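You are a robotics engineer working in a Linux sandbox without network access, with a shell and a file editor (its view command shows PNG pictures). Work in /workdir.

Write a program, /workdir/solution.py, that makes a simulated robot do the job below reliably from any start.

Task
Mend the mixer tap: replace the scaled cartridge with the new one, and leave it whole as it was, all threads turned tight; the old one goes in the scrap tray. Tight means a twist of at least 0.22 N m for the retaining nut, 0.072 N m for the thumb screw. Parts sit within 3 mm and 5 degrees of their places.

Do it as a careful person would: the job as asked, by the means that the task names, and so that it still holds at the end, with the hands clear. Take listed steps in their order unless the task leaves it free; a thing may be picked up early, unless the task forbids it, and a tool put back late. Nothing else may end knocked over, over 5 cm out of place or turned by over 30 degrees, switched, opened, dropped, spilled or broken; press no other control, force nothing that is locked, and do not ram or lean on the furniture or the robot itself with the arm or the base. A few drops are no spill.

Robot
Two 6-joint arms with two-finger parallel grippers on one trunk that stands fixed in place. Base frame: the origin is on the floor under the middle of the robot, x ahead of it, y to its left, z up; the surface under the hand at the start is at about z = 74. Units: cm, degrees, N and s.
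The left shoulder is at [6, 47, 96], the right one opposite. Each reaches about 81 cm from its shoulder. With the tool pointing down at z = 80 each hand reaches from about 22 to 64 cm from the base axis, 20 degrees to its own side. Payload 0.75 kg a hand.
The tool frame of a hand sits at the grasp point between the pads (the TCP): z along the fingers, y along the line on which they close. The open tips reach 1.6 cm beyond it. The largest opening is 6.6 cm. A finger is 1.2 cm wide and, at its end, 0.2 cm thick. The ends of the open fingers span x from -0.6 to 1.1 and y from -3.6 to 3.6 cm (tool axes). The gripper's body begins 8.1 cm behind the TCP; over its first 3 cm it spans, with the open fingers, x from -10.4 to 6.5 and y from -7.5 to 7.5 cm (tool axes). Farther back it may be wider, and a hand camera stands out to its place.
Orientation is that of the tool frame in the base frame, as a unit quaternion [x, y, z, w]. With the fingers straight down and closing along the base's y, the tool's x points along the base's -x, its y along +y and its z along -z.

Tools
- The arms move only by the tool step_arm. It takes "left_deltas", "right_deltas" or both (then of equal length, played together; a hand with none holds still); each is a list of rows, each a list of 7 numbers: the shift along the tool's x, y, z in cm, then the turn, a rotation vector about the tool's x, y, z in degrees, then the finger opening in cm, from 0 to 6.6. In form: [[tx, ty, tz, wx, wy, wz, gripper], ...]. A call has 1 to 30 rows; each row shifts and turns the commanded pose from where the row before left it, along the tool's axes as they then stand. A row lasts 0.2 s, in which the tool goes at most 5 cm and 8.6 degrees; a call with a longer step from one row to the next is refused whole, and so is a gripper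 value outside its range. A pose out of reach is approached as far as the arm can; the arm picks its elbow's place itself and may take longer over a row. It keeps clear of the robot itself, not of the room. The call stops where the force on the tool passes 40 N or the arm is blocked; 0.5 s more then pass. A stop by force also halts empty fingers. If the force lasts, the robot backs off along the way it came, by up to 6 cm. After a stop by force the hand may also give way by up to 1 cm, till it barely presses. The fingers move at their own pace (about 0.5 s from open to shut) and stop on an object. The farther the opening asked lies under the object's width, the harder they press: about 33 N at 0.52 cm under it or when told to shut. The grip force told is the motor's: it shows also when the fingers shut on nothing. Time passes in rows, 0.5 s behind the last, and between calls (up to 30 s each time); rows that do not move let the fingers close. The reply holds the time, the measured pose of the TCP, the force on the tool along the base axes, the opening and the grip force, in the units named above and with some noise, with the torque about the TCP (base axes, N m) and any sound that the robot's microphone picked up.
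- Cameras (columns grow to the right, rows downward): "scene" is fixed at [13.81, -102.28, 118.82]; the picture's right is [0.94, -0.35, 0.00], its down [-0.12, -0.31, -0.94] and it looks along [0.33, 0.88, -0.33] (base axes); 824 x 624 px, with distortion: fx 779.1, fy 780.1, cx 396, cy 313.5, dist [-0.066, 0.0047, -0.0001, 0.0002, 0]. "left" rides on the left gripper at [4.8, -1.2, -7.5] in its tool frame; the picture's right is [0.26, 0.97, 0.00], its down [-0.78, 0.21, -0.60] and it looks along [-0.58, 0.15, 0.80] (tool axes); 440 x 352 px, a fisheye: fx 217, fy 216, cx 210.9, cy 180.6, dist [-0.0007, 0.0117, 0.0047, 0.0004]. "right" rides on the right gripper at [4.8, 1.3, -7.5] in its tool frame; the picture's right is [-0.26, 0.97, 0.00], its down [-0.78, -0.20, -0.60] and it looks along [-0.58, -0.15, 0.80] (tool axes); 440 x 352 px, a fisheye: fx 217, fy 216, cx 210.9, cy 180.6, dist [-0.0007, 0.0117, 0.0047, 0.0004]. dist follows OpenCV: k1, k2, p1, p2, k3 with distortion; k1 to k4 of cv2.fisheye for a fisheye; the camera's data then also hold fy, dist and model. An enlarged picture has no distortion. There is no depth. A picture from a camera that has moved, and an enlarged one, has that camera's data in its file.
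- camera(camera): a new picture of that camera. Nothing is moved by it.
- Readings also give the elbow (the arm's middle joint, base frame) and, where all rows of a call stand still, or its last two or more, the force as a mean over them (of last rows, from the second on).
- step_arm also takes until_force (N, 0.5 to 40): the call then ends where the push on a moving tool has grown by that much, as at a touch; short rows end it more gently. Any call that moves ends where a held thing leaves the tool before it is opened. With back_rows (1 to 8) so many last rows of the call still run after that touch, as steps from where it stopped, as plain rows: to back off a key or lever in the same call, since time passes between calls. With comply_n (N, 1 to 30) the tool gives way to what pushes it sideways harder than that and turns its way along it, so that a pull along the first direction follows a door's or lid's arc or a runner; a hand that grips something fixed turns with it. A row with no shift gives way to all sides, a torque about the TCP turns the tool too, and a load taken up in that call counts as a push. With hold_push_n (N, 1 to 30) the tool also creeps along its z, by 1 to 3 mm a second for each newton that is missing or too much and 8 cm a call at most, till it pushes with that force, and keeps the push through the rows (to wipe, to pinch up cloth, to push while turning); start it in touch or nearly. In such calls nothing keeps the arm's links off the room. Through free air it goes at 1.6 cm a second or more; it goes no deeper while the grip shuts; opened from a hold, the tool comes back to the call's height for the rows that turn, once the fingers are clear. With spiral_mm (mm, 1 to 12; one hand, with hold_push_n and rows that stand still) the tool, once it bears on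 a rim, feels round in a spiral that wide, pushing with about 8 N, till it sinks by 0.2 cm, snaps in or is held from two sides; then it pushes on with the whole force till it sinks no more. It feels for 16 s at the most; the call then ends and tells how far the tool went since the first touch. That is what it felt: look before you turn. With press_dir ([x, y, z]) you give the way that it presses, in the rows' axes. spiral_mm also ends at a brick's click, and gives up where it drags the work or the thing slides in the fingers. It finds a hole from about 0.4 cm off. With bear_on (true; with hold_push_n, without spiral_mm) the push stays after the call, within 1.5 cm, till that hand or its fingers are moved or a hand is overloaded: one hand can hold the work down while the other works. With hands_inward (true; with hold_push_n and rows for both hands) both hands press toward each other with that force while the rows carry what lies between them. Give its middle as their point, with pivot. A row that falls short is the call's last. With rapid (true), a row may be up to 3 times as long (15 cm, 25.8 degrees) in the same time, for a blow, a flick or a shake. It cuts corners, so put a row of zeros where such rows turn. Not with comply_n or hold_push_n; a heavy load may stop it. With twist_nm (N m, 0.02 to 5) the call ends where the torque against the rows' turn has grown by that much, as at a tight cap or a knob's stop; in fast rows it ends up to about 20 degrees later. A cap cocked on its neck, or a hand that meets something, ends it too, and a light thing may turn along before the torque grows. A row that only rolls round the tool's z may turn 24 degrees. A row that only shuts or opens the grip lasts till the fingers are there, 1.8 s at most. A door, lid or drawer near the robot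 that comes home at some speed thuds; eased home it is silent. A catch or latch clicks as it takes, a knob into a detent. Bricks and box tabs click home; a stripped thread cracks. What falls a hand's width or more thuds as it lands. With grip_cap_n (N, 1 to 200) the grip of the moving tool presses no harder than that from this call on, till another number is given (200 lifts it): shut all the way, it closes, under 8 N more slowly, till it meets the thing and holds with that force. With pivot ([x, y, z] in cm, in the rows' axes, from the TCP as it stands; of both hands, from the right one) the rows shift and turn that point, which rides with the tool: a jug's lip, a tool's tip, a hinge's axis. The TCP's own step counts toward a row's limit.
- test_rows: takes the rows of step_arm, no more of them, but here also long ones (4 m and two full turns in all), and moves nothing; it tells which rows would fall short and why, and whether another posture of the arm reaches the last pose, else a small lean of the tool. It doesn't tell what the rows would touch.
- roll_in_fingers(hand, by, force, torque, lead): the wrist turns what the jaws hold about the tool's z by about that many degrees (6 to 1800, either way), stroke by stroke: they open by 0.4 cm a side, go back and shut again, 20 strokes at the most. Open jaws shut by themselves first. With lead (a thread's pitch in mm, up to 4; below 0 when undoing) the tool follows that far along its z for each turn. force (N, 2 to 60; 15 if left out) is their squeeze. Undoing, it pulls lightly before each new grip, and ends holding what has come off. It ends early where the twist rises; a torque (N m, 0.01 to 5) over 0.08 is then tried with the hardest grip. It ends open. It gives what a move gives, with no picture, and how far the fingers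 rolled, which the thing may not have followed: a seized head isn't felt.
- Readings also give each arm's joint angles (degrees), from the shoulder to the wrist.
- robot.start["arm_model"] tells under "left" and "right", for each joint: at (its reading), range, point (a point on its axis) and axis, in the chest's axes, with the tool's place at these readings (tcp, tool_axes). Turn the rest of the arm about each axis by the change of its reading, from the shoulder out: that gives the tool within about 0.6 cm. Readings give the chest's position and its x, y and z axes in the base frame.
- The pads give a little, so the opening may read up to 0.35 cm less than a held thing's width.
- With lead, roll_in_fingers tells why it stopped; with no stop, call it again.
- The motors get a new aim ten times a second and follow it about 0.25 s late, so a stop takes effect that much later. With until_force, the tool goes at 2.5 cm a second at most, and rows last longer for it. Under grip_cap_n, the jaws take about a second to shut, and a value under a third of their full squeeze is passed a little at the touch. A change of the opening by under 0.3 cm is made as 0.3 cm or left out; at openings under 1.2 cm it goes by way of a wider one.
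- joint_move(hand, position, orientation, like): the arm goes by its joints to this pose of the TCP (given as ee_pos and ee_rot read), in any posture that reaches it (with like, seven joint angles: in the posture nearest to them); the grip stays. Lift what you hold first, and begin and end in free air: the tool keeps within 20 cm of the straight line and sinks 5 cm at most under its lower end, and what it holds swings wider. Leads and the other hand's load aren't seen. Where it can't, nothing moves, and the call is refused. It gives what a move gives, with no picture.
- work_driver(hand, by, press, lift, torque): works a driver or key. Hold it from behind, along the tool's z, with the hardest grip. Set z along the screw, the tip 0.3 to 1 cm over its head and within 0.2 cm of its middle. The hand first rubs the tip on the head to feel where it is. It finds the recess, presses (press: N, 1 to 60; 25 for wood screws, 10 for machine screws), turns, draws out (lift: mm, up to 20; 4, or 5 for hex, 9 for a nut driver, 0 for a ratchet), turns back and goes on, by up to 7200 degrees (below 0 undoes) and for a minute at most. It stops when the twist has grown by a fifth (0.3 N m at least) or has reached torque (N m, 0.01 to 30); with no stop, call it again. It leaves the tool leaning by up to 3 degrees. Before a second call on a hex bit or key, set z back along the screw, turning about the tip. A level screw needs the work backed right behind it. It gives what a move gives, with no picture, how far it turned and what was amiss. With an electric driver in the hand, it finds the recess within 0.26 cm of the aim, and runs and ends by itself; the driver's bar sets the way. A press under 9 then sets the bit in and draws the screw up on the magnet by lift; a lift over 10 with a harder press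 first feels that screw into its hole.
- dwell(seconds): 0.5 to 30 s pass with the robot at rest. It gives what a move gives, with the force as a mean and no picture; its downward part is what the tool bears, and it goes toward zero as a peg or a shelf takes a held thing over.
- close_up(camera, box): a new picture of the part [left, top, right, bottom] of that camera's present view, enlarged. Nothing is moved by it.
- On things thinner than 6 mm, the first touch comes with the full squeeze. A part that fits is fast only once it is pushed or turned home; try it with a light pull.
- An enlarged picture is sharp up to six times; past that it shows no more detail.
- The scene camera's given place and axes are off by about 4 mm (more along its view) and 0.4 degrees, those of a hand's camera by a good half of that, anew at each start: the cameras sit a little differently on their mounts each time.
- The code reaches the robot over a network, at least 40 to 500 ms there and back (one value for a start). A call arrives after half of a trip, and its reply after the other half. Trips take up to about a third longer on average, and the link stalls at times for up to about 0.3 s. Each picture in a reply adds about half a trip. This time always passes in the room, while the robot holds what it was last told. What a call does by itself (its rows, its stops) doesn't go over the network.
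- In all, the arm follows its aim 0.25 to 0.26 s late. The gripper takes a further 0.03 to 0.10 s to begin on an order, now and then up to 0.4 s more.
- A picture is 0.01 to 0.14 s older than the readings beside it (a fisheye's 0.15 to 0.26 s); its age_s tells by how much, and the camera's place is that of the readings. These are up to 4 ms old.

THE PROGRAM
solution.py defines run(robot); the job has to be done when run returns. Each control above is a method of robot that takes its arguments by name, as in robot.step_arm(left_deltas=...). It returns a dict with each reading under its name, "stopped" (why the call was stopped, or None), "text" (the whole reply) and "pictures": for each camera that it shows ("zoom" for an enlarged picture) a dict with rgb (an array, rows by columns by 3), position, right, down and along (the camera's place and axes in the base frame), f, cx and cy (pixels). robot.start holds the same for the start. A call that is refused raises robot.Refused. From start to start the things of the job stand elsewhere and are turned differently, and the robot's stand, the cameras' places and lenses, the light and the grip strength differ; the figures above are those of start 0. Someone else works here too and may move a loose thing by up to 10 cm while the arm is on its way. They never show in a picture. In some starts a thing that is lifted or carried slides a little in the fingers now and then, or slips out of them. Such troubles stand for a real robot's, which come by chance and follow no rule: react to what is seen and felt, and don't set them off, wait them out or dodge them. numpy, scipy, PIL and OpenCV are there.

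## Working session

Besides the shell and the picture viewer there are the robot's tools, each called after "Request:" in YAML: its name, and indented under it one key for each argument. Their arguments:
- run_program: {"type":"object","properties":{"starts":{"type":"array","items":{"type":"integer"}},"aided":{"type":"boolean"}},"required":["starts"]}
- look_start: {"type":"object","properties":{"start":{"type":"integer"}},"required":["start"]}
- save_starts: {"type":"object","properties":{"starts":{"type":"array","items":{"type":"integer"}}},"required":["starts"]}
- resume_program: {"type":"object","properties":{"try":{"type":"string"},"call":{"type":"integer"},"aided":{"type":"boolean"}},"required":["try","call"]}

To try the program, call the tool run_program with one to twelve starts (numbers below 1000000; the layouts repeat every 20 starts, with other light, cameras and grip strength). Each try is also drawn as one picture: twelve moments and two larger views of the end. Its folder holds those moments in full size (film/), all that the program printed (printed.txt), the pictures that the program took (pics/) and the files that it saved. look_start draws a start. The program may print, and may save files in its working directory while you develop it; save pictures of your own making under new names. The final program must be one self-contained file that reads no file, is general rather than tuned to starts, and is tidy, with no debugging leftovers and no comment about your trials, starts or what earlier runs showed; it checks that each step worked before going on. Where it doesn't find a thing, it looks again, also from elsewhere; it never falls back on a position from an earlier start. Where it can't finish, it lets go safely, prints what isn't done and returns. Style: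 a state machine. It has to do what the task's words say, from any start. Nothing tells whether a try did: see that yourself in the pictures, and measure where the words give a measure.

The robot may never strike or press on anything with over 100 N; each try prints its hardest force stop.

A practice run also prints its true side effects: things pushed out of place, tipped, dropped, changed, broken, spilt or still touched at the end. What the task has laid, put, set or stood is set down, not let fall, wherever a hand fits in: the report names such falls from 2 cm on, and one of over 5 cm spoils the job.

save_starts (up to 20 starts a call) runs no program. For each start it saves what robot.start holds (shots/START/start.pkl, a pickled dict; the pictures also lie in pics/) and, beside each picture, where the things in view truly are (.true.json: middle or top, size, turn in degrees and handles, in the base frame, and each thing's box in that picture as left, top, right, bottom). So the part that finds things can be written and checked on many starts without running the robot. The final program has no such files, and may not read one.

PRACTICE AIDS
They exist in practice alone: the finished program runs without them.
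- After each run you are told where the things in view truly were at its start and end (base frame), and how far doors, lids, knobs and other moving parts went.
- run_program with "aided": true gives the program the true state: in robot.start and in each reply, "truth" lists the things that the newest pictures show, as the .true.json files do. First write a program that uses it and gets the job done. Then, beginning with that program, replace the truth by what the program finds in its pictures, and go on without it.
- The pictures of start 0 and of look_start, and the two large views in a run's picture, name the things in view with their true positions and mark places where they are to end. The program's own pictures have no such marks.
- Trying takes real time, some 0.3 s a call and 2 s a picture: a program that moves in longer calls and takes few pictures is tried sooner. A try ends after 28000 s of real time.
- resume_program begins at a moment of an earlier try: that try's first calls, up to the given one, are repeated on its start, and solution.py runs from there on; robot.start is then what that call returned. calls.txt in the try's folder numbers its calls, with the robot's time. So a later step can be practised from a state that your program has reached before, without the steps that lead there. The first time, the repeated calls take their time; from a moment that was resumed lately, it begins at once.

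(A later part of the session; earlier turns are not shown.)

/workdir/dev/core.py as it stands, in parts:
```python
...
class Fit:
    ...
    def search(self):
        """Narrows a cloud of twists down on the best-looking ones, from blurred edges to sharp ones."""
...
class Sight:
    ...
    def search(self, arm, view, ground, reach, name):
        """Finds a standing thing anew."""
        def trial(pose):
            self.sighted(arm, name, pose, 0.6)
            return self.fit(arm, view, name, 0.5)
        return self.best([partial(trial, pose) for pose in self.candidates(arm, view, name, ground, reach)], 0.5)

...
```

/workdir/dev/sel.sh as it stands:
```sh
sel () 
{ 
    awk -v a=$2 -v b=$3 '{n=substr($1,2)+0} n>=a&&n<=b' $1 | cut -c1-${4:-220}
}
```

```bash
cd /workdir/dev; cat > rep.py <<'E'
import re,sys,glob
NAMES = dict(old='scaled cartridge', new='new cartridge', nut='retaining nut', dome='dome shroud', lever='mixer lever', screw='thumb screw', cover='screw cover')
for d in sorted(glob.glob(f'/workdir/runs/{sys.argv[1]}_start*')):
    print('##',d.split('/')[-1]); last=None
    for l in open(d+'/log.txt'):
        l=l.rstrip(); n=l.split(']')[0]+']'
        if '** DROP' in l: last=re.search(r"\('(\w+)'",l).group(1); print(n,'DROP',last,re.search(r'p\[.*?\]',l).group(0))
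        elif '!! SETBACK' in l:
            what=l.split('SETBACK ')[1].split(' | ')[0]; p=next((k for k in NAMES if f'the {k}' in what),None)
            t=re.search(re.escape(NAMES[p])+r"': \((.*?)\)",l) if p else None
            s=f'   !! {what[:70]} {t.group(1) if t else ""}'
            if s!=prev: print(n,s)
            prev=s; continue
        elif 'ABANDON' in l: print(l)
        elif ' identify' in l and '->' in l and '-> False' not in l: print(re.sub(r'array|np.float64','',l)[:190])
        else: continue
        prev=None
E
sed -i '1a prev=None' rep.py; python3 rep.py 031
```

```text
## 031_start61
[99 181s] DROP screw p[ 43.46 -24.06  96.51]
[99 181s]    !! the screw left the fingers [44.3, -22.9, 75.4], -8.0, 56
[118 248s]   identify right screw -> ('screw aslant', ([ 44.42, -22.57,  74.77]), -84, 54) {'centre': [44.3, -22.9, 75.4], 'yaw': -8.0, 'tilt': 56}
[119 270s]    !! the hand has no room round the screw aslant [44.3, -22.9, 75.4], -8.0, 56
[128 280s] !! ABANDON screw
[142 307s] DROP lever p[ 41.02 -46.77  94.9 ]
[142 307s]    !! the lever left the fingers [27.6, -33.3, 75.6], -123.0, 90
[165 403s]   identify right lever -> ('lever on end', ([ 73.54, -48.18,  74.33]), 14, 75) {'centre': [27.6, -33.3, 75.6], 'yaw': -123.0, 'tilt': 90}
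[169 429s]    !! the lever on end is not where it was [27.6, -33.3, 75.6], -123.0, 90
[193 505s]   identify right lever -> ('lever on end', ([ 74.85, -37.46,  73.73]), 34, 80) {'centre': [27.6, -33.3, 75.6], 'yaw': -123.0, 'tilt': 90}
[197 528s]    !! the lever on end is not where it was [27.6, -33.3, 75.6], -123.0, 90
[240 757s]    !! the lever was not found [27.6, -33.3, 75.6], -123.0, 90
[278 865s] !! ABANDON lever
[292 888s] DROP dome p[ 40.97 -38.76  94.53]
[292 888s]    !! the dome left the fingers [41.7, -35.2, 75.4], -133.0, 0
[305 910s]   identify right dome -> ('dome', ([ 41.47, -34.72,  74.  ]), -161, 2) {'centre': [41.7, -35.2, 75.4], 'yaw': -133.0, 'tilt': 0}
[349 983s] DROP nut p[ 41.08 -22.97  94.73]
[349 983s]    !! the nut left the fingers [40.1, -30.2, 76.4], -7.0, 90
[375 1060s]    !! the nut was not found [40.1, -30.2, 76.4], -7.0, 90
[523 1440s] !! ABANDON nut
[538 1464s] DROP old p[34.21 -8.45 95.74]
[538 1464s]    !! the old left the fingers [28.1, -2.0, 75.8], 147.0, 90
[560 1540s]    !! the old was not found [28.1, -2.0, 75.8], 147.0, 90
[683 1976s] !! ABANDON old
## 031_start62
[45 89s]    !! the cover does not come off [39.5, 0.0, 92.2], 47.0, 1
[137 235s] DROP screw p[ 46.38 -16.33  96.49]
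[137 235s]    !! the screw left the fingers [46.7, -18.6, 74.9], 93.0, 180
[153 272s]   identify right screw -> ('screw on its head', ([ 47.55, -18.78,  74.05]), -146, 178) {'centre': [46.7, -18.6, 74.9], 'yaw': 93.0, 'tilt': 180}
[188 365s]   identify right screw -> ('screw on its side', ([ 38.46, -37.61,  74.41]), -7, 93) {'centre': [38.0, -37.9, 75.2], 'yaw': 175.0, 'tilt': 90}
[353 561s]    !! the screw does not go on [52.9, -31.3, 75.9], 155.0, 0
[381 619s]   identify right screw -> ('screw on its tip', ([ 38.25, -37.67,  74.44]), -164, 3) {'centre': [37.7, -37.6, 75.3], 'yaw': 122.0, 'tilt': 0}
[431 702s] DROP lever p[ 41.68 -19.    95.13]
[431 702s]    !! the lever left the fingers [35.6, -12.2, 75.5], -118.0, 0
[443 731s]   identify right lever -> ('lever', ([ 39.33, -14.04,  73.99]), -118, 1) {'centre': [35.6, -12.2, 75.5], 'yaw': -118.0, 'tilt': 0}
[460 768s] DROP dome p[ 41.52 -16.59  94.68]
[460 768s]    !! the dome left the fingers [46.2, -5.7, 76.1], 27.0, 180
[483 824s]    !! the dome was not found [46.2, -5.7, 76.1], 27.0, 180
[615 1109s] !! ABANDON dome
[661 1187s] DROP nut p[ 41.34 -14.89  94.74]
[661 1187s]    !! the nut left the fingers [45.9, -11.7, 74.8], -150.0, 180
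[673 1210s]   identify right nut -> ('nut', ([ 46.51, -11.34,  73.92]), -140, 9) {'centre': [45.9, -11.7, 74.8], 'yaw': -150.0, 'tilt': 180}
[688 1242s] DROP old p[31.66 -5.28 95.78]
[688 1242s]    !! the old left the fingers [33.5, -4.0, 78.1], -117.0, 0
[702 1282s]    !! the old was not found [33.5, -4.0, 78.1], -117.0, 0
[716 1321s]   identify left old -> ('old', ([32.84, -4.88, 74.43]), 148, 1) {'centre': [33.5, -4.0, 78.1], 'yaw': -117.0, 'tilt': 0}
## 031_start63
[105 215s] DROP screw p[ 47.57 -27.74  96.46]
[105 215s]    !! the screw left the fingers [47.2, -23.4, 74.9], 152.0, 180
[127 299s]   identify right screw -> ('screw on its head', ([ 46.72, -22.72,  74.03]), -149, 177) {'centre': [47.2, -23.4, 74.9], 'yaw': 152.0, 'tilt': 180}
[165 414s]   identify right screw -> ('screw on its side', ([ 40.09, -42.72,  74.57]), -157, 85) {'centre': [40.3, -42.7, 75.2], 'yaw': -156.0, 'tilt': 90}
[227 534s] DROP lever p[ 44.35 -45.48  94.98]
[227 534s]    !! the lever left the fingers [43.3, -37.1, 75.9], -174.0, 0
[245 593s]   identify right lever -> ('lever on its back', ([ 43.07, -39.22,  74.62]), 5, 161) {'centre': [43.3, -37.1, 75.9], 'yaw': -174.0, 'tilt': 0}
[249 615s]    !! the lever on its back is not where it was [43.3, -37.1, 75.9], -174.0, 0
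[264 655s]   identify right lever -> ('lever', ([ 43.4 , -39.7 ,  74.49]), -173, 4) {'centre': [43.3, -37.1, 75.9], 'yaw': -174.0, 'tilt': 0}
[280 695s] DROP dome p[ 44.43 -42.96  94.67]
[280 695s]    !! the dome left the fingers [44.3, -39.2, 78.0], -173.0, 1
[307 764s]    !! the dome was not found [44.3, -39.2, 78.0], -173.0, 1
[455 1132s] !! ABANDON dome
[497 1214s] DROP nut p[ 43.49 -31.25  95.02]
[497 1214s]    !! the nut left the fingers [36.0, -28.2, 74.8], -115.0, 180
[517 1268s]   identify right nut -> ('nut', ([ 35.81, -27.85,  73.57]), -148, 7) {'centre': [36.0, -28.2, 74.8], 'yaw': -115.0, 'tilt': 180}
[532 1301s] DROP old p[33.88  3.28 88.37]
[532 1301s]    !! the old left the fingers [35.3, 9.2, 75.8], -148.0, 90
[557 1380s]    !! the old was not found [35.3, 9.2, 75.8], -148.0, 90
[576 1465s]   identify left old -> ('old on its side', ([34.17, 10.92, 73.94]), 34, 89) {'centre': [35.3, 9.2, 75.8], 'yaw': -148.0, 'tilt': 90}
## 031_start66
[134 222s] DROP lever p[ 38.99 -32.45  95.13]
[134 222s]    !! the lever left the fingers [38.5, -23.7, 75.5], -155.0, 0
[147 257s]   identify right lever -> ('lever', ([ 39.7 , -25.06,  74.36]), -152, 3) {'centre': [38.5, -23.7, 75.5], 'yaw': -155.0, 'tilt': 0}
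[163 302s] DROP dome p[ 38.9  -26.96  94.72]
[163 302s]    !! the dome left the fingers [39.5, -24.2, 77.7], -156.0, 3
[191 370s]    !! the dome was not found [39.5, -24.2, 77.7], -156.0, 3
[341 708s] !! ABANDON dome
[386 780s] DROP nut p[ 38.46 -19.83  95.  ]
[386 780s]    !! the nut left the fingers [52.9, -18.0, 74.8], 75.0, 180
[434 953s]    !! the nut was not found [52.9, -18.0, 74.8], 75.0, 180
[450 990s]   identify right nut -> ('nut', ([ 52.21, -16.18,  73.77]), -146, 6) {'centre': [52.9, -18.0, 74.8], 'yaw': 75.0, 'tilt': 180}
[467 1030s] DROP old p[29.21  7.54 95.9 ]
[467 1030s]    !! the old left the fingers [34.4, 6.0, 75.8], 123.0, 90
[487 1094s]   identify left old -> ('old on its side', ([35.14,  6.37, 74.11]), -55, 88) {'centre': [34.4, 6.0, 75.8], 'yaw': 123.0, 'tilt': 90}
## 031_start69
[37 115s] DROP new p[ 40.07 -20.08 102.74]
[37 115s]    !! the new left the fingers [36.8, -25.2, 75.8], -126.0, 90
[47 141s]   identify right new -> ('new on its side', ([ 35.87, -25.26,  74.07]), 54, 86) {'centre': [36.8, -25.2, 75.8], 'yaw': -126.0, 'tilt': 90}
[55 173s]    !! the fingers do not get round the new on its side [36.8, -25.2, 75.8], -126.0, 90
[105 270s] !! ABANDON new
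[123 305s] DROP cover p[ 41.82 -34.45  95.68]
[123 305s]    !! the cover left the fingers [45.1, -38.5, 75.1], 42.0, 180
[137 335s]   identify right cover -> ('cover', ([ 44.89, -39.62,  74.6 ]), -169, 1) {'centre': [45.1, -38.5, 75.1], 'yaw': 42.0, 'tilt': 180}
[226 514s] DROP lever p[ 43.32 -44.02  92.04]
[226 514s]    !! the lever left the fingers [42.8, -37.7, 75.9], -166.0, 0
[242 560s]   identify right lever -> ('lever', ([ 43.38, -41.9 ,  74.36]), -167, 5) {'centre': [42.8, -37.7, 75.9], 'yaw': -166.0, 'tilt': 0}
[310 718s] DROP nut p[ 39.64 -22.99  94.73]
[310 718s]    !! the nut left the fingers [42.7, -24.9, 74.8], -14.0, 180
[323 747s]   identify right nut -> ('nut', ([ 42.71, -25.61,  74.1 ]), -150, 10) {'centre': [42.7, -24.9, 74.8], 'yaw': -14.0, 'tilt': 180}
[338 787s] DROP old p[35.48 -4.07 95.8 ]
[338 787s]    !! the old left the fingers [35.5, -7.4, 85.6], -163.0, 82
[367 948s]    !! the old was not found [35.5, -7.4, 85.6], -163.0, 82
[512 1593s] !! ABANDON old
## 031_start71
[36 85s] DROP cover p[ 43.1  -44.61  95.85]
[36 85s]    !! the cover left the fingers [43.0, -41.0, 75.1], -154.0, 0
[51 112s]   identify right cover -> ('cover', ([ 43.15, -41.38,  74.24]), -171, 1) {'centre': [43.0, -41.0, 75.1], 'yaw': -154.0, 'tilt': 0}
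[103 210s] DROP screw p[ 45.41 -30.26  96.42]
[103 210s]    !! the screw left the fingers [40.0, -35.5, 74.8], 65.0, 90
[122 252s]   identify right screw -> ('screw on its side', ([ 39.7 , -35.44,  74.22]), 65, 94) {'centre': [40.0, -35.5, 74.8], 'yaw': 65.0, 'tilt': 90}
[138 299s]    !! the tray is not where it was 
[166 397s]    !! the new was not found [51.2, -72.0, 1.8], 65.0, 90
[232 673s]    !! the left arm was stopped: stopped in row 2 (right hand): the held thin 
[236 680s]    !! the screw on its side left the fingers [-18.6, -93.4, 0.8], -16.0, 90
[243 690s] !! ABANDON new
[266 784s]    !! the screw was not found [-18.6, -93.4, 0.8], -16.0, 90
[450 1404s] !! ABANDON screw
[459 1426s]   identify right cover -> ('cover', ([ 20.24, -62.46,  74.5 ]), 133, 2) {'centre': [20.7, -62.1, 75.1], 'yaw': -72.0, 'tilt': 0}
[476 1460s] DROP lever p[ 33.11 -44.68  94.66]
[476 1460s]    !! the lever left the fingers [32.4, -36.2, 75.1], -147.0, 23
[490 1491s]   identify right lever -> ('lever', ([ 34.67, -39.26,  74.45]), -146, 19) {'centre': [32.4, -36.2, 75.1], 'yaw': -147.0, 'tilt': 23}
[507 1534s] DROP dome p[ 33.9  -44.26  94.46]
[507 1534s]    !! the dome left the fingers [21.0, -55.0, 75.7], -156.0, 180
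[544 1635s]    !! the dome was not found [21.0, -55.0, 75.7], -156.0, 180
[648 1843s] !! ABANDON dome
[717 1974s] DROP old p[33.56 -3.67 93.06]
[717 1974s]    !! the old left the fingers [40.6, -7.1, 75.8], -56.0, 90
[733 2011s]   identify left old -> ('old on its side', ([41.77, -6.26, 74.12]), -57, 92) {'centre': [40.6, -7.1, 75.8], 'yaw': -56.0, 'tilt': 90}
## 031_start72
[36 82s] DROP cover p[ 36.73 -37.46  95.87]
[36 82s]    !! the cover left the fingers [37.3, -27.4, 75.2], 97.0, 90
[55 134s]   identify right cover -> ('cover', ([ 37.28, -27.3 ,  73.93]), -148, 7) {'centre': [37.3, -27.4, 75.2], 'yaw': 97.0, 'tilt': 90}
[107 222s] DROP screw p[ 37.09 -21.88  96.66]
[107 222s]    !! the screw left the fingers [56.3, -20.5, 74.8], -178.0, 90
[136 359s]   identify right screw -> ('screw on its side', ([ 55.96, -19.62,  74.17]), 3, 90) {'centre': [56.3, -20.5, 74.8], 'yaw': -178.0, 'tilt': 90}
[175 456s]   identify right screw -> ('screw on its side', ([ 34.17, -50.83,  74.36]), -18, 93) {'centre': [34.3, -51.5, 75.2], 'yaw': 163.0, 'tilt': 90}
[314 622s]    !! the screw does not go on [44.0, -35.4, 76.5], 70.0, 1
[340 679s]   identify right screw -> ('screw on its tip', ([ 35.95, -50.37,  74.41]), 174, 3) {'centre': [36.1, -50.5, 75.3], 'yaw': -134.0, 'tilt': 0}
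[401 765s] DROP lever p[ 36.79 -37.21  95.  ]
[401 765s]    !! the lever left the fingers [36.0, -28.5, 75.5], -165.0, 16
[415 796s]   identify right lever -> ('lever', ([ 36.69, -32.02,  74.36]), -165, 12) {'centre': [36.0, -28.5, 75.5], 'yaw': -165.0, 'tilt': 16}
[483 920s] DROP nut p[ 35.99 -30.51  94.96]
[483 920s]    !! the nut left the fingers [35.1, -24.5, 76.2], -77.0, 17
[504 965s]   identify right nut -> ('nut', ([ 34.74, -24.59,  75.48]), -143, 17) {'centre': [35.1, -24.5, 76.2], 'yaw': -77.0, 'tilt': 17}
[521 999s] DROP old p[33.5   3.33 95.49]
[521 999s]    !! the old left the fingers [43.8, 9.2, 75.8], 72.0, 90
[544 1062s]    !! the old was not found [43.8, 9.2, 75.8], 72.0, 90
[593 1263s]   identify left old -> ('old on its side', ([45.17,  8.32, 74.11]), -109, 88) {'centre': [43.8, 9.2, 75.8], 'yaw': 72.0, 'tilt': 90}
## 031_start73
[39 113s] DROP new p[ 38.43  -1.33 102.52]
[39 113s]    !! the new left the fingers [38.5, -13.8, 75.8], 41.0, 90
[53 162s]   identify right new -> ('new on its side', ([ 39.44, -14.26,  73.65]), -139, 92) {'centre': [38.5, -13.8, 75.8], 'yaw': 41.0, 'tilt': 90}
[85 252s]    !! the new is not where it was [42.5, -33.7, 77.7], 74.0, 0
[99 291s]   identify right new -> ('new', ([ 42.59, -33.39,  74.38]), -106, 0) {'centre': [42.5, -33.7, 77.7], 'yaw': 74.0, 'tilt': 0}
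[185 466s] DROP screw p[ 43.99 -14.32  96.  ]
[185 466s]    !! the screw left the fingers [45.9, -9.5, 74.9], 35.0, 180
[201 509s]   identify right screw -> ('screw on its tip', ([45.92, -9.06, 73.19]), -137, 5) {'centre': [45.9, -9.5, 74.9], 'yaw': 35.0, 'tilt': 180}
[257 616s] DROP lever p[ 42.03 -21.7   94.88]
[257 616s]    !! the lever left the fingers [40.4, -13.8, 75.5], -170.0, 0
[269 651s]   identify right lever -> ('lever', ([ 40.79, -16.81,  74.05]), -170, 6) {'centre': [40.4, -13.8, 75.5], 'yaw': -170.0, 'tilt': 0}
[288 698s] DROP dome p[ 41.95 -21.89  94.83]
[288 698s]    !! the dome left the fingers [41.1, -17.8, 76.3], -165.0, 25
[316 772s]    !! the dome was not found [41.1, -17.8, 76.3], -165.0, 25
[465 1159s] !! ABANDON dome
[544 1310s] DROP old p[27.6  -7.05 96.06]
[544 1310s]    !! the old left the fingers [31.7, -5.2, 78.1], -153.0, 0
[555 1338s]    !! the old was not found [31.7, -5.2, 78.1], -153.0, 0
[569 1379s]   identify left old -> ('old', ([32.81, -4.51, 74.4 ]), 74, 2) {'centre': [31.7, -5.2, 78.1], 'yaw': -153.0, 'tilt': 0}
## 031_start74
[3 9s]    !! the tap was not made out 
[48 107s] DROP cover p[ 39.73 -29.61  94.48]
[48 107s]    !! the cover left the fingers [39.6, -28.6, 75.1], -175.0, 0
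[64 135s]   identify right cover -> ('cover', ([ 39.38, -28.68,  74.44]), -151, 7) {'centre': [39.6, -28.6, 75.1], 'yaw': -175.0, 'tilt': 0}
[124 234s] DROP screw p[ 42.54 -13.21  96.15]
[124 234s]    !! the screw left the fingers [41.8, -13.4, 74.9], 111.0, 180
[139 270s]   identify right screw -> ('screw on its tip', ([ 41.83, -13.04,  73.21]), -137, 3) {'centre': [41.8, -13.4, 74.9], 'yaw': 111.0, 'tilt': 180}
[188 354s]    !! the lever left the fingers [32.1, 4.2, 88.3], -141.0, 62
[255 755s]    !! the lever was not found [31.1, 15.7, 75.5], -71.0, 0
[392 1462s]   identify right lever -> ('lever on end', ([17.19,  9.05, 74.5 ]), 93, 75) {'centre': [31.1, 15.7, 75.5], 'yaw': -71.0, 'tilt': 0}
[396 1489s]    !! the lever on end is not where it was [31.1, 15.7, 75.5], -71.0, 0
[434 1679s]    !! the lever was not found [31.1, 15.7, 75.5], -71.0, 0
[442 1695s] !! ABANDON lever
[458 1719s] DROP dome p[ 39.83 -29.48  92.26]
[458 1719s]    !! the dome left the fingers [38.9, -25.7, 75.7], -179.0, 0
[475 1747s]   identify right dome -> ('dome', ([ 39.13, -25.47,  74.26]), -147, 2) {'centre': [38.9, -25.7, 75.7], 'yaw': -179.0, 'tilt': 0}
[529 1835s] DROP nut p[35.86 -7.47 94.76]
[529 1835s]    !! the nut left the fingers [35.7, -6.8, 75.6], -10.0, 0
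[545 1863s]   identify right nut -> ('nut', ([35.73, -6.51, 74.8 ]), -126, 0) {'centre': [35.7, -6.8, 75.6], 'yaw': -10.0, 'tilt': 0}
[560 1895s] DROP old p[27.56 -8.16 88.63]
[560 1895s]    !! the old left the fingers [24.8, -14.2, 77.3], -156.0, 0
[577 1933s]   identify left old -> ('old', ([ 23.8 , -14.55,  73.9 ]), 125, 0) {'centre': [24.8, -14.2, 77.3], 'yaw': -156.0, 'tilt': 0}
## 031_start75
[38 101s] DROP new p[ 42.73 -36.77 103.25]
[38 101s]    !! the new left the fingers [43.1, -38.1, 77.7], -65.0, 0
[48 127s]   identify right new -> ('new', ([ 43.53, -38.1 ,  74.44]), 115, 0) {'centre': [43.1, -38.1, 77.7], 'yaw': -65.0, 'tilt': 0}
[162 327s] DROP lever p[ 40.48 -43.72  94.8 ]
[162 327s]    !! the lever left the fingers [38.1, -37.0, 75.9], -160.0, 0
[177 365s]   identify right lever -> ('lever', ([ 39.65, -40.22,  74.48]), -160, 4) {'centre': [38.1, -37.0, 75.9], 'yaw': -160.0, 'tilt': 0}
[195 413s] DROP dome p[ 39.62 -39.21  94.74]
[195 413s]    !! the dome left the fingers [38.3, -32.4, 76.4], -163.0, 27
[208 439s]   identify right dome -> ('dome', ([ 38.65, -33.25,  74.75]), -159, 26) {'centre': [38.3, -32.4, 76.4], 'yaw': -163.0, 'tilt': 27}
[246 519s] DROP nut p[ 37.66 -29.69  94.63]
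[246 519s]    !! the nut left the fingers [36.9, -28.1, 75.3], 16.0, 14
[259 545s]   identify right nut -> ('nut', ([ 37.57, -28.23,  74.59]), -150, 14) {'centre': [36.9, -28.1, 75.3], 'yaw': 16.0, 'tilt': 14}
[274 580s] DROP old p[34.15 -7.6  95.57]
[274 580s]    !! the old left the fingers [38.9, -7.3, 75.7], 8.0, 90
[298 677s]    !! the old was not found [38.9, -7.3, 75.7], 8.0, 90
[335 808s]   identify right old -> ('old on its side', ([39.26, -6.43, 74.  ]), 8, 90) {'centre': [38.9, -7.3, 75.7], 'yaw': 8.0, 'tilt': 90}
[383 909s]    !! the old on its side left the fingers [41.5, -11.2, 76.0], 162.0, 86
[406 995s]    !! the old was not found [41.5, -11.2, 76.0], 162.0, 86
[508 1420s] !! ABANDON old
## 031_start76
[38 99s] DROP cover p[ 37.49 -25.8   95.66]
[38 99s]    !! the cover left the fingers [38.0, -20.5, 75.5], -131.0, 0
[51 128s]   identify right cover -> ('cover', ([ 37.81, -21.59,  74.63]), -141, 1) {'centre': [38.0, -20.5, 75.5], 'yaw': -131.0, 'tilt': 0}
[105 241s] DROP screw p[ 41.26 -23.06  96.15]
[105 241s]    !! the screw left the fingers [41.6, -21.9, 74.8], -128.0, 90
[120 285s]   identify right screw -> ('screw on its side', ([ 41.94, -23.36,  74.02]), -130, 84) {'centre': [41.6, -21.9, 74.8], 'yaw': -128.0, 'tilt': 90}
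[175 411s] DROP lever p[ 37.72 -28.49  94.92]
[175 411s]    !! the lever left the fingers [30.7, -28.3, 75.5], -20.0, 0
[189 451s]   identify right lever -> ('lever', ([ 31.6 , -26.21,  74.07]), -21, 2) {'centre': [30.7, -28.3, 75.5], 'yaw': -20.0, 'tilt': 0}
[205 501s] DROP dome p[ 38.01 -22.71  94.74]
[205 501s]    !! the dome left the fingers [38.2, -14.5, 89.6], -150.0, 43
[235 588s]    !! the dome was not found [38.2, -14.5, 89.6], -150.0, 43
[402 1029s] !! ABANDON dome
[418 1062s]    !! the fingers shut to 4.99 cm, which is not the nut [38.1, -13.1, 87.3], -136.0, 0
[443 1110s]    !! the fingers shut to 5.25 cm, which is not the nut [38.1, -13.1, 87.4], -3.0, 0
[466 1150s]    !! the fingers shut to 4.99 cm, which is not the nut [38.1, -13.1, 87.4], 64.0, 0
[494 1198s] DROP nut p[ 38.11 -19.16  94.4 ]
[494 1198s]    !! the nut left the fingers [38.1, -13.1, 87.5], -140.0, 0
## 031_start77
[42 105s] DROP new p[ 40.69 -15.17 102.94]
[42 105s]    !! the new left the fingers [50.4, -20.0, 75.8], -148.0, 90
[52 125s]   identify right new -> ('new on its side', ([ 50.87, -21.39,  73.85]), -148, 91) {'centre': [50.4, -20.0, 75.8], 'yaw': -148.0, 'tilt': 90}
[87 206s]    !! the new is not where it was [38.7, -36.7, 77.7], -13.0, 0
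[101 240s]   identify right new -> ('new', ([ 38.26, -37.31,  74.33]), 166, 0) {'centre': [38.7, -36.7, 77.7], 'yaw': -13.0, 'tilt': 0}
[182 381s] DROP screw p[ 45.01 -22.99  96.49]
[182 381s]    !! the screw left the fingers [47.8, -24.7, 74.8], -133.0, 90
[198 422s]   identify right screw -> ('screw on its side', ([ 47.92, -25.7 ,  74.17]), -134, 85) {'centre': [47.8, -24.7, 74.8], 'yaw': -133.0, 'tilt': 90}
[249 520s] DROP lever p[ 45.21 -42.45  92.12]
[249 520s]    !! the lever left the fingers [45.7, -39.4, 75.9], -179.0, 0
[265 555s]   identify right lever -> ('lever', ([ 45.24, -43.32,  74.03]), -179, 1) {'centre': [45.7, -39.4, 75.9], 'yaw': -179.0, 'tilt': 0}
[335 675s] DROP nut p[ 41.52 -21.25  94.78]
[335 675s]    !! the nut left the fingers [44.4, -25.2, 75.3], -13.0, 167
[352 705s]   identify right nut -> ('nut', ([ 43.95, -25.48,  74.34]), -151, 13) {'centre': [44.4, -25.2, 75.3], 'yaw': -13.0, 'tilt': 167}
[368 741s] DROP old p[33.51  1.23 83.57]
[368 741s]    !! the old left the fingers [40.5, 9.0, 75.8], 121.0, 90
[388 780s]   identify left old -> ('old on its side', ([41.61, 10.16, 74.29]), -59, 90) {'centre': [40.5, 9.0, 75.8], 'yaw': 121.0, 'tilt': 90}
```

```bash
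cd /workdir/runs; ls | sed 's/_start.*//' | uniq -c | tr '\n' ';'; echo; for d in 01[5-9]_* 02[0-8]_* 030_start100; do if grep -q "left the\|not where\|askew" $d/printed.txt 2>/dev/null; then echo "$d: $(grep -h "left the\|not where\|askew" $d/printed.txt | head -3 | tr '\n' ';')"; fi; done
```

```text
      1 002;      1 003;      1 004;      1 005;      1 006;      1 007;      1 008;      1 009;      1 010;      1 011;      1 012;      1 013;      1 014;      1 015;      2 016;      1 017;      1 018;     12 019;     12 020;      2 021;      1 022;      1 023;      4 024;      8 025;     12 026;     12 027;     12 028;      8 029;     12 030;     12 031;
016_start0: EXC at 380 Setback('the nut left the fingers');
016_start4: EXC at 375 Setback('the nut left the fingers');
019_start10: take_over: the old is not where it was;
019_start13: take_over: the old is not where it was;
019_start14: take_over: the old is not where it was;take_over: the old is not where it was;
019_start2: put_aside: the lever left the fingers;
019_start3: fetch: the new is not where it was;
019_start6: fetch: the new is not where it was;
019_start9: put_aside: the dome left the fingers;put_aside: the nut is not where it was;
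020_start2: take_off: the right arm was stopped: stopped in row 5 (right hand): the held thing left the tool; the commanded pose is now the measured one;take_off: the right arm was stopped: stopped in row 14 (right hand): the held thing left the tool; the commanded pose is now the measured one;take_off: the right arm was stopped: stopped in row 14 (right hand): the held thing left the tool; the commanded pose is now the measured one;
020_start25: fetch: the lever is not where it was;
025_start14: fetch: the cover is not where it was;
025_start2: take_off: the right arm was stopped: stopped in row 6 (right hand): the held thing left the tool; the commanded pose is now the measured one;fasten: the tap is not where it was;fasten: the tap is not where it was;
025_start7: fetch: the cover is not where it was;
026_start0: fetch: the new is not where it was;
026_start13: fetch: the new is not where it was;
026_start17: fetch: the cover is not where it was;
026_start2: fit: the lever left the fingers;
027_start45: EXC at 136 Setback('the tap is not where it was');
027_start47: EXC at 259 Setback('the tap is not where it was');
027_start49: EXC at 24 Setback('the new is not where it was');
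027_start50: EXC at 150 Setback('the lever left the fingers');
027_start51: EXC at 37 Setback('the new left the fingers');
028_start100: take_off: the nut left the fingers;
028_start103: take_over: the old is not where it was;
028_start105: fit: the new left the fingers;
028_start108: fetch: the dome is not where it was;
028_start109: fit: the lever left the fingers;
028_start111: fetch: the nut is not where it was;
```

```bash
cd /workdir/dev; . ./sel.sh; sel ../runs/031_start71/log.txt 120 140 230 | grep -v "fit .*FAIL"; sed -n 123,140p ../runs/031_start71/calls_log.txt | cut -c1-260
```

```text
[122 252s]    fit screw on its side OK n 65 share 0.60 0.58 sur 1.3 [-0.23 -0.13  0.33 -4.66 -0.29  3.25]
[122 252s]    fit screw on its side OK n 56 share 0.50 0.55 sur 1.3 [0.19 0.22 0.01 0.53 0.02 2.58]
[122 252s]    fit screw aslant OK n 54 share 0.57 0.54 sur 1.7 [-0.11 -0.22  0.07 -6.52 -4.82  4.73]
[122 252s]    fit screw aslant OK n 48 share 0.32 0.52 sur 5.4 [  0.29   0.09   0.65  -4.38   1.54 -13.26]
[122 252s]    fit screw on its tip OK n 42 share 0.15 0.57 sur 2.6 [ 0.21 -0.15  0.28 14.01  6.72 -0.  ]
[122 252s]    fit screw on its tip OK n 39 share 0.42 0.54 sur 2.6 [-0.46 -1.06  0.16 11.63  2.9   0.  ]
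[122 252s]   identify right screw -> ('screw on its side', array([ 39.7 , -35.44,  74.22]), 65, 94) {'centre': [40.0, -35.5, 74.8], 'yaw': 65.0, 'tilt': 90}
[123 269s] == STATE resume ['old', 'nut', 'dome', 'lever'] 124 MB 16:58:30
[123 269s] == STATE stand_up ['old', 'nut', 'dome', 'lever'] 124 MB 16:58:30
[123 269s] approach right screw on its side -25.34
[123 269s]   choose_grip right screw on its side -25.34 -> (np.float64(-25.33871093053888), 0) wt -44 room -0.1
[125 275s]    fit screw on its side OK n 58 share 0.67 0.64 sur 1.6 [-0.02  0.04  0.24  0.89 -0.1  -0.08]
[125 275s]    truth screw on its side [40.0, -35.5, 74.8] [73.7, 75.9] yaw 65.0 tilt 90 | belief [ 39.64 -35.47  74.35] yaw 65 tilt 3.6
[125 275s]   choose_grip right screw on its side -25.34 -> (np.float64(-25.4472103107492), 0) wt -44 room -0.1
[130 283s]   settle 1.6 -> True [ 0.01  0.05 -0.02  0.21 -0.14 -0.11] elbow 118
[131 289s]   close_on right screw on its side -> p[ 39.7  -35.34  76.11] F[ 5.5  1.3 -4.5] Tz 0.11 q6 43.9 w 1.74 29.8  
[133 291s]   creep 0.5 15 -> True p[ 39.79 -35.4   76.61] F[ 6.1  2.  -7.1] Tz 0.01 q6 44.0 w 1.74 30.1  
[135 293s]    fit screw on its side OK n 42 share 0.78 0.93 sur 3.1 [ 0.07  0.19 -0.37  5.71  8.73 -0.29]
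[135 293s]    truth screw on its side [39.7, -35.2, 76.3] [75.2, 77.4] yaw 66.0 tilt 90 | belief [ 39.5  -35.34  75.42] yaw 64 tilt 7.5
[135 293s]   lift right screw on its side 1.2 -> [0.15 0.05 2.16] [-0.04  0.12 -0.99]
[135 293s] == STATE put_aside ['old', 'nut', 'dome', 'lever'] 124 MB 16:59:02
[137 299s]    fit screw on its side OK n 28 share 0.28 0.93 sur 3.1 [-0.1   0.32 -0.35  7.64 -1.26  1.76]
[137 299s]    truth screw on its side [43.3, -50.5, 90.1] [89.2, 91.1] yaw 0.0 tilt 82 | belief [ 43.47 -50.23  89.49] yaw -0 tilt 12.0
[138 299s] !! SETBACK the tray is not where it was | truth {'mixer body': ([38.2, -19.8, 80.7], -87.0, 0), 'new cartridge': ([51.2, -72.0, 1.8], 65.0, 90), 'mixer lever': ([36.8, -19.9, 90.6], -87.0, 2), 'dome shroud': ([40.2, -19
[138 299s] == STATE recover ['old', 'nut', 'dome', 'lever'] 124 MB 16:59:21
[140 303s]   creep 0.6 10 -> True p[ 43.58 -50.76  92.58] F[ 4.5 -0.5 -1.5] Tz -0.03 q6 84.3 w 1.36 30.1  
123 269.4 step_arm {'left_deltas': (2, [0.19, 0.07, -0.8, 1.32, -1.46, -0.43], 6.6)} -> [29.69, 34.8, 104.47] [4.5, -2.3, 1.8] [0.12, 0.14, -0.02] 6.61 0.0 
124 275.1 step_arm {'right_deltas': (22, [-3.2, 2.88, 9.54, 0.57, -0.4, 104.66], 3.05)} -> [39.77, -35.43, 79.77] [1.2, 1.1, 2.6] [-0.1, 0.15, 0.08] 2.99 0.0 
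125 275.1 close_up {'camera': 'right', 'box': [163, 83, 259, 178]} -> 
126 278.1 step_arm {'right_deltas': (6, [-0.0, -0.08, 3.35, 0.33, -0.32, -0.21], 3.05)} -> [39.5, -35.42, 76.29] [0.7, -0.4, 3.0] [-0.05, 0.12, -0.02] 2.99 0.0 
127 279.3 step_arm {'right_deltas': (2, [-0.43, 0.33, -0.1, -0.4, -0.39, 0.12], 3.05)} -> [39.54, -35.45, 76.21] [-3.1, -0.5, 3.2] [-0.1, 0.12, 0.08] 2.99 0.1 
128 280.5 step_arm {'right_deltas': (2, [-0.12, 0.15, -0.04, -0.15, -0.15, -0.04], 3.05)} -> [39.84, -35.38, 76.25] [-5.0, -1.7, 1.9] [0.02, -0.15, 0.03] 3.02 0.3 
129 281.7 step_arm {'right_deltas': (2, [0.23, -0.05, -0.47, -0.27, -0.27, -0.21], 3.05)} -> [39.83, -35.39, 76.24] [3.5, 0.3, -3.3] [-0.01, -0.02, -0.01] 2.99 0.3 
130 282.9 step_arm {'right_deltas': (2, [0.16, -0.05, -0.08, 0.02, 0.02, -0.12], 3.05)} -> [39.68, -35.34, 76.21] [4.8, 2.0, -3.8] [0.1, -0.15, -0.08] 2.99 0.0 
131 288.7 step_arm {'right_deltas': (1, [0.0, 0.0, 0.0, 0.0, 0.0, 0.0], 0.0)} -> [39.45, -35.14, 76.2] [5.5, 1.3, -4.5] [-0.03, 0.04, 0.11] 1.74 29.8 
132 289.9 step_arm {'right_deltas': (2, [-0.05, 0.04, -0.31, -0.29, -0.29, 0.01], 0.0)} -> [39.52, -35.19, 76.3] [4.3, 1.2, -7.3] [0.16, -0.05, 0.0] 1.74 30.3 
133 291.0 step_arm {'right_deltas': (2, [0.03, -0.04, -0.18, -0.11, -0.11, 0.01], 0.0)} -> [39.53, -35.2, 76.69] [6.1, 2.0, -7.1] [0.11, -0.09, 0.01] 1.74 30.1 
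134 292.9 step_arm {'right_deltas': (5, [-0.12, 0.16, -1.32, -0.16, -0.08, -0.05], 0.0)} -> [39.32, -35.25, 77.67] [2.0, 1.5, -6.9] [0.09, -0.25, 0.11] 1.74 29.7 
135 292.9 close_up {'camera': 'right', 'box': [152, 104, 273, 226]} -> 
136 298.7 step_arm {'right_deltas': (18, [-13.78, -4.54, -14.19, -0.46, 1.76, 65.06], 0.0)} -> [43.38, -50.24, 91.96] [-3.3, 1.1, 0.0] [0.03, -0.01, -0.01] 1.36 29.2 
137 298.7 close_up {'camera': 'right', 'box': [156, 100, 273, 217]} -> 
138 298.7 close_up {'camera': 'right', 'box': [93, 0, 327, 234]} -> 
139 302.0 step_arm {'right_deltas': (2, [0.03, -0.02, -0.81, -1.18, -0.09, -0.05], 0.0)} -> [43.39, -50.26, 92.1] [-0.2, -0.6, -3.6] [0.02, -0.18, 0.0] 1.36 30.1 
140 303.1 step_arm {'right_deltas': (2, [0.0, -0.06, -0.26, -0.35, -0.03, 0.01], 0.0)} -> [43.46, -50.25, 92.58] [4.5, -0.5, -1.5] [0.06, 0.19, -0.03] 1.36 30.1 
```

```bash
cd /workdir/dev; . ./sel.sh; sel ../runs/031_start74/log.txt 183 215 170 | cut -c1-150 | head -120
```

```text
[187 352s]   creep 0.5 15 -> True p[34.83  1.18 91.64] F[ 4.5  7.4 -4.5] Tz -0.01 q6 105.1 w 4.0 32.8  
[188 354s]   ** right p[34.91  1.22 94.79] F[-3.  -5.9 -0.8] Tz 0.01 q6 105.1 w 0.0 18.4 stopped in row 7 (right hand): the held thing left the tool; 
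[188 354s] !! SETBACK the lever left the fingers | truth {'mixer body': ([33.3, 2.2, 80.7], -135.0, 0), 'new cartridge': ([46.2, -38.5, 77.7], -101.0,
[188 354s] == STATE recover ['old', 'nut', 'dome'] 125 MB 17:04:33
[196 362s]   creep 0.6 10 -> True p[34.88  1.2  95.54] F[ 6.7 12.   1.3] Tz 0.01 q6 105.1 w 1.6 0.0  
[198 366s] == STATE resume ['old', 'nut', 'dome'] 125 MB 17:04:44
[198 366s] == STATE retrieve ['old', 'nut', 'dome'] 125 MB 17:04:44
[199 367s] find_seated lever tap 15.2
[201 374s]    fit tap OK n 181 share 0.94 sur 1.1 [ 0.01 -0.    0.08 -0.2  -0.2  -0.07]
[202 374s]    fit lever FAIL n 119 share 0.41 sur 3.6 [ 0.08  0.12 -1.27 -1.58  2.79 -6.37]
[202 374s]    fit lever FAIL n 125 share 0.36 sur 5.0 [ 0.1   0.35 -1.48 -4.87  0.06 -2.77]
[202 374s]    fit lever FAIL n 134 share 0.14 sur 3.4 [  0.    -0.12   1.    -0.1   -1.11 -17.1 ]
[202 374s]    fit lever FAIL n 134 share 0.17 sur 2.4 [  0.    -0.05   0.48  -0.2   -0.75 -16.31]
[205 380s]    fit lever on its back FAIL n 176 share 0.23 0.17 sur 1.5 [ 0.28 -0.35 -0.26  1.54 -0.7   5.69]
[205 380s]    fit lever on its back FAIL n 147 share 0.35 0.36 sur 2.2 [  0.4    0.35   0.18 -11.13   2.09   3.19]
[205 380s]    fit lever on its back FAIL n 163 share 0.28 0.27 sur 2.0 [ 0.34  0.66  0.22 -0.67  2.93  6.67]
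[205 380s]    fit lever on its back FAIL n 142 share 0.19 0.28 sur 1.8 [ 0.25 -0.55  0.27  6.18  6.13 -0.72]
[205 380s]    fit lever on end FAIL n 80 share 0.30 0.31 sur 2.8 [ 0.14  1.03 -0.2  12.38 -3.49  1.68]
[205 380s]    fit lever on end FAIL n 87 share 0.24 0.31 sur 2.4 [-0.41  0.46 -0.62 10.03  0.42 -3.68]
[205 380s]    fit lever on end FAIL n 91 share 0.29 0.11 sur 2.4 [ 0.19  0.76 -0.1   3.19  0.67  9.62]
[205 380s]    fit lever on end FAIL n 89 share 0.20 0.30 sur 4.3 [-2.5  -0.78 -0.08  2.53  1.35 -9.83]
[205 380s]    fit lever FAIL n 135 share 0.23 0.21 sur 2.7 [-0.15 -0.41 -0.38 -6.7   1.88 10.24]
[205 380s]    fit lever FAIL n 130 share 0.15 0.15 sur 1.0 [ 0.44 -0.12 -0.17  1.27  1.37 -1.74]
[205 380s]    fit lever FAIL n 93 share 0.24 0.24 sur 1.2 [-0.41 -0.33 -0.21 -1.5  -3.43  1.92]
[205 380s]    fit lever FAIL n 116 share 0.16 0.14 sur 2.1 [-0.44 -1.09  0.09  2.8  -1.22  2.81]
[207 395s]    fit lever on its back FAIL n 89 share 0.42 0.33 sur 1.9 [ 0.73  0.5  -0.17 -6.61  3.03  0.05]
[207 395s]    fit lever on its back FAIL n 92 share 0.36 0.08 sur 2.2 [ 0.2   1.02  0.44 -5.9   1.96  0.05]
[207 395s]    fit lever on its back FAIL n 112 share 0.40 0.24 sur 1.7 [-0.15  0.73  0.28 -3.14  3.96  1.92]
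[207 395s]    fit lever on its back FAIL n 64 share 0.25 0.19 sur 2.8 [-0.07  0.02  0.36 -1.97 10.26 10.41]
[207 395s]    fit lever on end OK n 151 share 0.64 0.32 sur 0.6 [-0.13 -0.11 -0.01 -2.97 -0.67  0.04]
[207 395s]    fit lever on end OK n 149 share 0.58 0.59 sur 2.4 [-0.59 -0.4  -0.63 -3.07  9.8  -0.64]
[207 395s]    fit lever on end OK n 149 share 0.57 0.56 sur 2.8 [ 0.79 -0.4  -0.79 -3.05  9.99 -0.65]
[207 395s]    fit lever on end FAIL n 130 share 0.42 0.31 sur 0.9 [ 0.21  0.12 -0.05  0.14 -4.16  2.34]
[207 395s]    fit lever FAIL n 106 share 0.13 0.14 sur 1.1 [-0.19 -0.39 -0.13  0.38 -1.63  3.21]
[207 395s]    fit lever FAIL n 123 share 0.15 0.17 sur 1.4 [-0.19 -0.74 -0.    2.37 -0.81  2.09]
[207 395s]    fit lever FAIL n 74 share 0.15 0.12 sur 1.4 [ 0.75 -0.25 -0.01  0.91  2.64 -0.39]
[207 395s]    fit lever FAIL n 115 share 0.18 0.19 sur 1.9 [-0.07  0.24  0.21 -0.08  0.61  8.44]
[207 395s] identify right lever
[211 420s]    fit lever on its back FAIL n 164 share 0.32 0.38 sur 0.9 [-0.21  0.3   0.2   1.44  1.72  2.73]
[211 420s]    fit lever on its back FAIL n 178 share 0.28 0.30 sur 1.4 [ 0.1  -0.19  0.13  7.4  -1.8   1.74]
[211 420s]    fit lever on its back FAIL n 129 share 0.23 0.26 sur 2.9 [-0.83  0.75  0.01 -9.51  6.13  8.33]
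[211 420s]    fit lever on its back FAIL n 167 share 0.25 0.25 sur 1.1 [ 0.38  0.31  0.04 -2.92  3.25 -0.41]
[211 420s]    fit lever on its back FAIL n 162 share 0.27 0.29 sur 2.9 [ 0.99 -1.08  0.02 -7.72  5.13 -1.77]
[211 420s]    fit lever on its back FAIL n 174 share 0.14 0.14 sur 1.5 [ 0.13  0.65  0.11 -0.66  2.56  4.23]
[211 420s]    fit lever on end FAIL n 94 share 0.34 0.31 sur 2.4 [-0.63  0.05 -0.89  5.46 -2.12 -3.35]
[211 420s]    fit lever on end OK n 152 share 0.72 0.52 sur 2.6 [-1.21 -0.17  0.39  8.95  0.94 -1.8 ]
[211 420s]    fit lever on end FAIL n 96 share 0.32 0.28 sur 3.6 [-1.81 -0.09 -0.66  4.26 -7.45 -3.09]
[211 420s]    fit lever on end OK n 140 share 0.61 0.61 sur 1.8 [-0.09  0.11 -0.19  9.96 -0.46 -2.03]
[211 420s]    fit lever on end OK n 83 share 0.60 0.45 sur 1.4 [ 0.54  0.45 -0.04 -2.48 -4.17 -1.37]
[211 420s]    fit lever on end FAIL n 170 share 0.21 0.26 sur 4.7 [-0.13 -1.37  0.18 -0.71 -0.73  5.42]
[211 420s]    fit lever on end FAIL n 94 share 0.43 0.38 sur 2.1 [ 0.63  0.33 -0.01 -2.84  0.73  8.05]
[211 420s]    fit lever on end FAIL n 178 share 0.28 0.41 sur 4.8 [ 2.28 -0.82 -0.21  6.22 17.09 -4.85]
[211 420s]    fit lever FAIL n 135 share 0.29 0.30 sur 1.5 [-0.22 -0.36  0.23  3.86  1.99  4.97]
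[211 420s]    fit lever FAIL n 134 share 0.19 0.17 sur 1.0 [-0.37  0.12 -0.11 -4.52 -0.67  0.79]
[211 420s]    fit lever FAIL n 103 share 0.24 0.24 sur 3.4 [  0.37  -0.35  -0.54  -0.28 -18.49  -1.94]
[211 420s]    fit lever FAIL n 125 share 0.20 0.19 sur 1.9 [-0.66 -0.17  0.01  3.95 -1.11 -6.39]
[211 420s]    fit lever FAIL n 121 share 0.18 0.17 sur 0.6 [-0.12 -0.23 -0.07  0.56  1.53 -1.6 ]
[211 420s]    fit lever FAIL n 128 share 0.18 0.20 sur 2.1 [-0.45  0.67  0.31 -6.17 -6.5   0.1 ]
[211 420s]    fit lever FAIL n 135 share 0.14 0.16 sur 1.5 [ 0.17 -0.05  0.04 -1.12  1.98  6.75]
[211 420s]    fit lever FAIL n 134 share 0.16 0.16 sur 2.5 [ 0.07 -1.09  0.36  6.25 -2.01 -5.01]
[212 441s]   ** right p[30.49  5.2  93.85] F[1.5 1.2 0.9] Tz 0.05 q6 -150.7 w 6.61 0.1  heard: thud
[213 441s]    fit lever on its back FAIL n 71 share 0.28 0.25 sur 1.7 [-0.16 -0.8  -0.11 -4.16 -0.01  3.67]
[213 441s]    fit lever on its back FAIL n 166 share 0.19 0.26 sur 2.1 [ 0.81  0.28  0.15  0.55  2.78 -9.12]
[213 441s]    fit lever on its back OK n 68 share 0.57 0.57 sur 3.0 [ 1.23 -0.03 -0.02  1.06  4.74  9.73]
[213 441s]    fit lever on its back FAIL n 53 share 0.06 0.26 sur 5.1 [ 1.05 -1.19 -0.03 13.96  1.73 -0.62]
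[213 441s]    fit lever on end FAIL n 91 share 0.21 0.38 sur 6.3 [ 2.82 -1.41  1.59 10.45  4.88  8.13]
[213 441s]    fit lever on end OK n 129 share 0.51 0.26 sur 2.7 [ 1.37  0.67 -0.31 -3.52  0.45  3.17]
[213 441s]    fit lever on end FAIL n 69 share 0.43 0.26 sur 3.4 [-0.6   1.63 -0.53 -1.59  7.76  1.37]
[213 441s]    fit lever on end FAIL n 85 share 0.29 0.32 sur 3.1 [-0.25  0.15 -0.58 13.62  8.57 -4.33]
[213 441s]    fit lever on end FAIL n 66 share 0.31 0.39 sur 2.1 [  0.34   0.57   0.08  -0.31 -11.34  -1.8 ]
[213 441s]    fit lever on end OK n 63 share 0.33 0.59 sur 3.4 [ 0.74  1.86 -0.07  6.38  8.12 -1.34]
[213 441s]    fit lever on end FAIL n 91 share 0.42 0.45 sur 4.1 [ 0.97 -1.52  1.18  8.99  0.82  5.53]
[213 441s]    fit lever on end OK n 84 share 0.41 0.56 sur 2.8 [-1.13  0.97 -0.04 -2.1  -4.47  8.88]
[213 441s]    fit lever FAIL n 85 share 0.27 0.25 sur 1.4 [ 0.3  -0.2  -0.48 -0.26  0.91 -3.38]
[213 441s]    fit lever FAIL n 135 share 0.15 0.28 sur 2.0 [-0.74 -0.67  0.27  4.77  0.33  5.59]
[213 441s]    fit lever FAIL n 71 share 0.31 0.30 sur 2.1 [-0.23  0.16  0.07  4.55 -2.98 -9.09]
[213 441s]    fit lever FAIL n 121 share 0.17 0.18 sur 1.8 [ 0.65  0.36  0.04 -1.99  3.21  5.93]
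[213 441s]    fit lever FAIL n 67 share 0.19 0.19 sur 1.1 [-0.47 -0.01  0.01 -0.1  -1.93 -3.02]
[213 441s]    fit lever FAIL n 49 share 0.22 0.27 sur 3.4 [-0.6   2.1  -0.08 -6.52 -0.66  0.  ]
[215 461s]    fit lever on its back FAIL n 174 share 0.26 0.22 sur 2.4 [-0.38  0.22  0.04  3.35  3.56 10.23]
[215 461s]    fit lever on its back FAIL n 42 share 0.17 0.45 sur 3.7 [-2.29  0.24 -0.34 -1.37 -6.81  0.58]
[215 461s]    fit lever on its back FAIL n 128 share 0.45 0.43 sur 1.7 [-0.01 -0.06  0.08 -9.78 -3.11  0.62]
[215 461s]    fit lever on its back FAIL n 65 share 0.17 0.00 sur 5.2 [  1.36   1.79   0.45  11.29   2.86 -14.5 ]
[215 461s]    fit lever on its back FAIL n 142 share 0.35 0.39 sur 2.6 [ 0.57  1.1  -0.38 -8.57 -2.99  4.16]
[215 461s]    fit lever on its back FAIL n 102 share 0.00 0.10 sur 0.5 [-0.29 -0.02 -0.05  0.44 -0.29 -0.91]
[215 461s]    fit lever on end OK n 153 share 0.72 0.74 sur 1.4 [-0.24 -0.33  0.1  -7.26  0.57 -1.8 ]
[215 461s]    fit lever on end FAIL n 126 share 0.33 0.33 sur 0.3 [-0.01 -0.02 -0.   -0.08 -0.01 -0.09]
[215 461s]    fit lever on end OK n 112 share 0.51 0.41 sur 5.1 [ 2.8  -0.2  -0.28 -4.48 10.13 -2.67]
[215 461s]    fit lever on end FAIL n 71 share 0.34 0.12 sur 3.4 [-0.25 -0.09 -1.21 -0.85 -0.71  0.05]
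[215 461s]    fit lever on end OK n 155 share 0.42 0.57 sur 2.1 [ 0.91 -0.36  0.01 -7.25  5.04 -2.18]
[215 461s]    fit lever on end FAIL n 105 share 0.46 0.47 sur 1.4 [-0.45  0.01 -0.29 -0.03  2.04 -0.16]
[215 461s]    fit lever on end OK n 178 share 0.53 0.53 sur 2.8 [0.12 0.47 0.69 8.45 0.71 8.39]
[215 461s]    fit lever on end FAIL n 118 share 0.01 0.01 sur 0.0 [ 0. -0. -0. -0.  0. -0.]
[215 461s]    fit lever FAIL n 135 share 0.18 0.17 sur 1.3 [-0.44 -0.2   0.02  2.04 -1.16 -4.68]
[215 461s]    fit lever FAIL n 37 share 0.38 0.38 sur 4.0 [-0.48 -2.25 -0.27  5.62 -1.74 -0.  ]
[215 461s]    fit lever FAIL n 135 share 0.28 0.28 sur 2.5 [ -0.07   0.35   0.07 -13.89  -0.37   3.4 ]
[215 461s]    fit lever FAIL n 90 share 0.13 0.16 sur 4.6 [-1.57 -1.83  0.74  0.67 -9.4   0.28]
[215 461s]    fit lever FAIL n 133 share 0.21 0.21 sur 2.0 [-0.33 -0.28 -0.29 -0.53  9.6   3.  ]
[215 461s]    fit lever FAIL n 23 share 0.39 0.39 sur 2.6 [ 1.46  0.09 -0.16 -0.58  5.27  0.  ]
[215 461s]    fit lever FAIL n 134 share 0.19 0.19 sur 3.4 [  0.31   0.05  -0.51  -3.41  -1.27 -14.95]
[215 461s]    fit lever FAIL n 133 share 0.17 0.17 sur 1.8 [ 0.3  -0.89 -0.09  4.1   0.9  -2.69]
```

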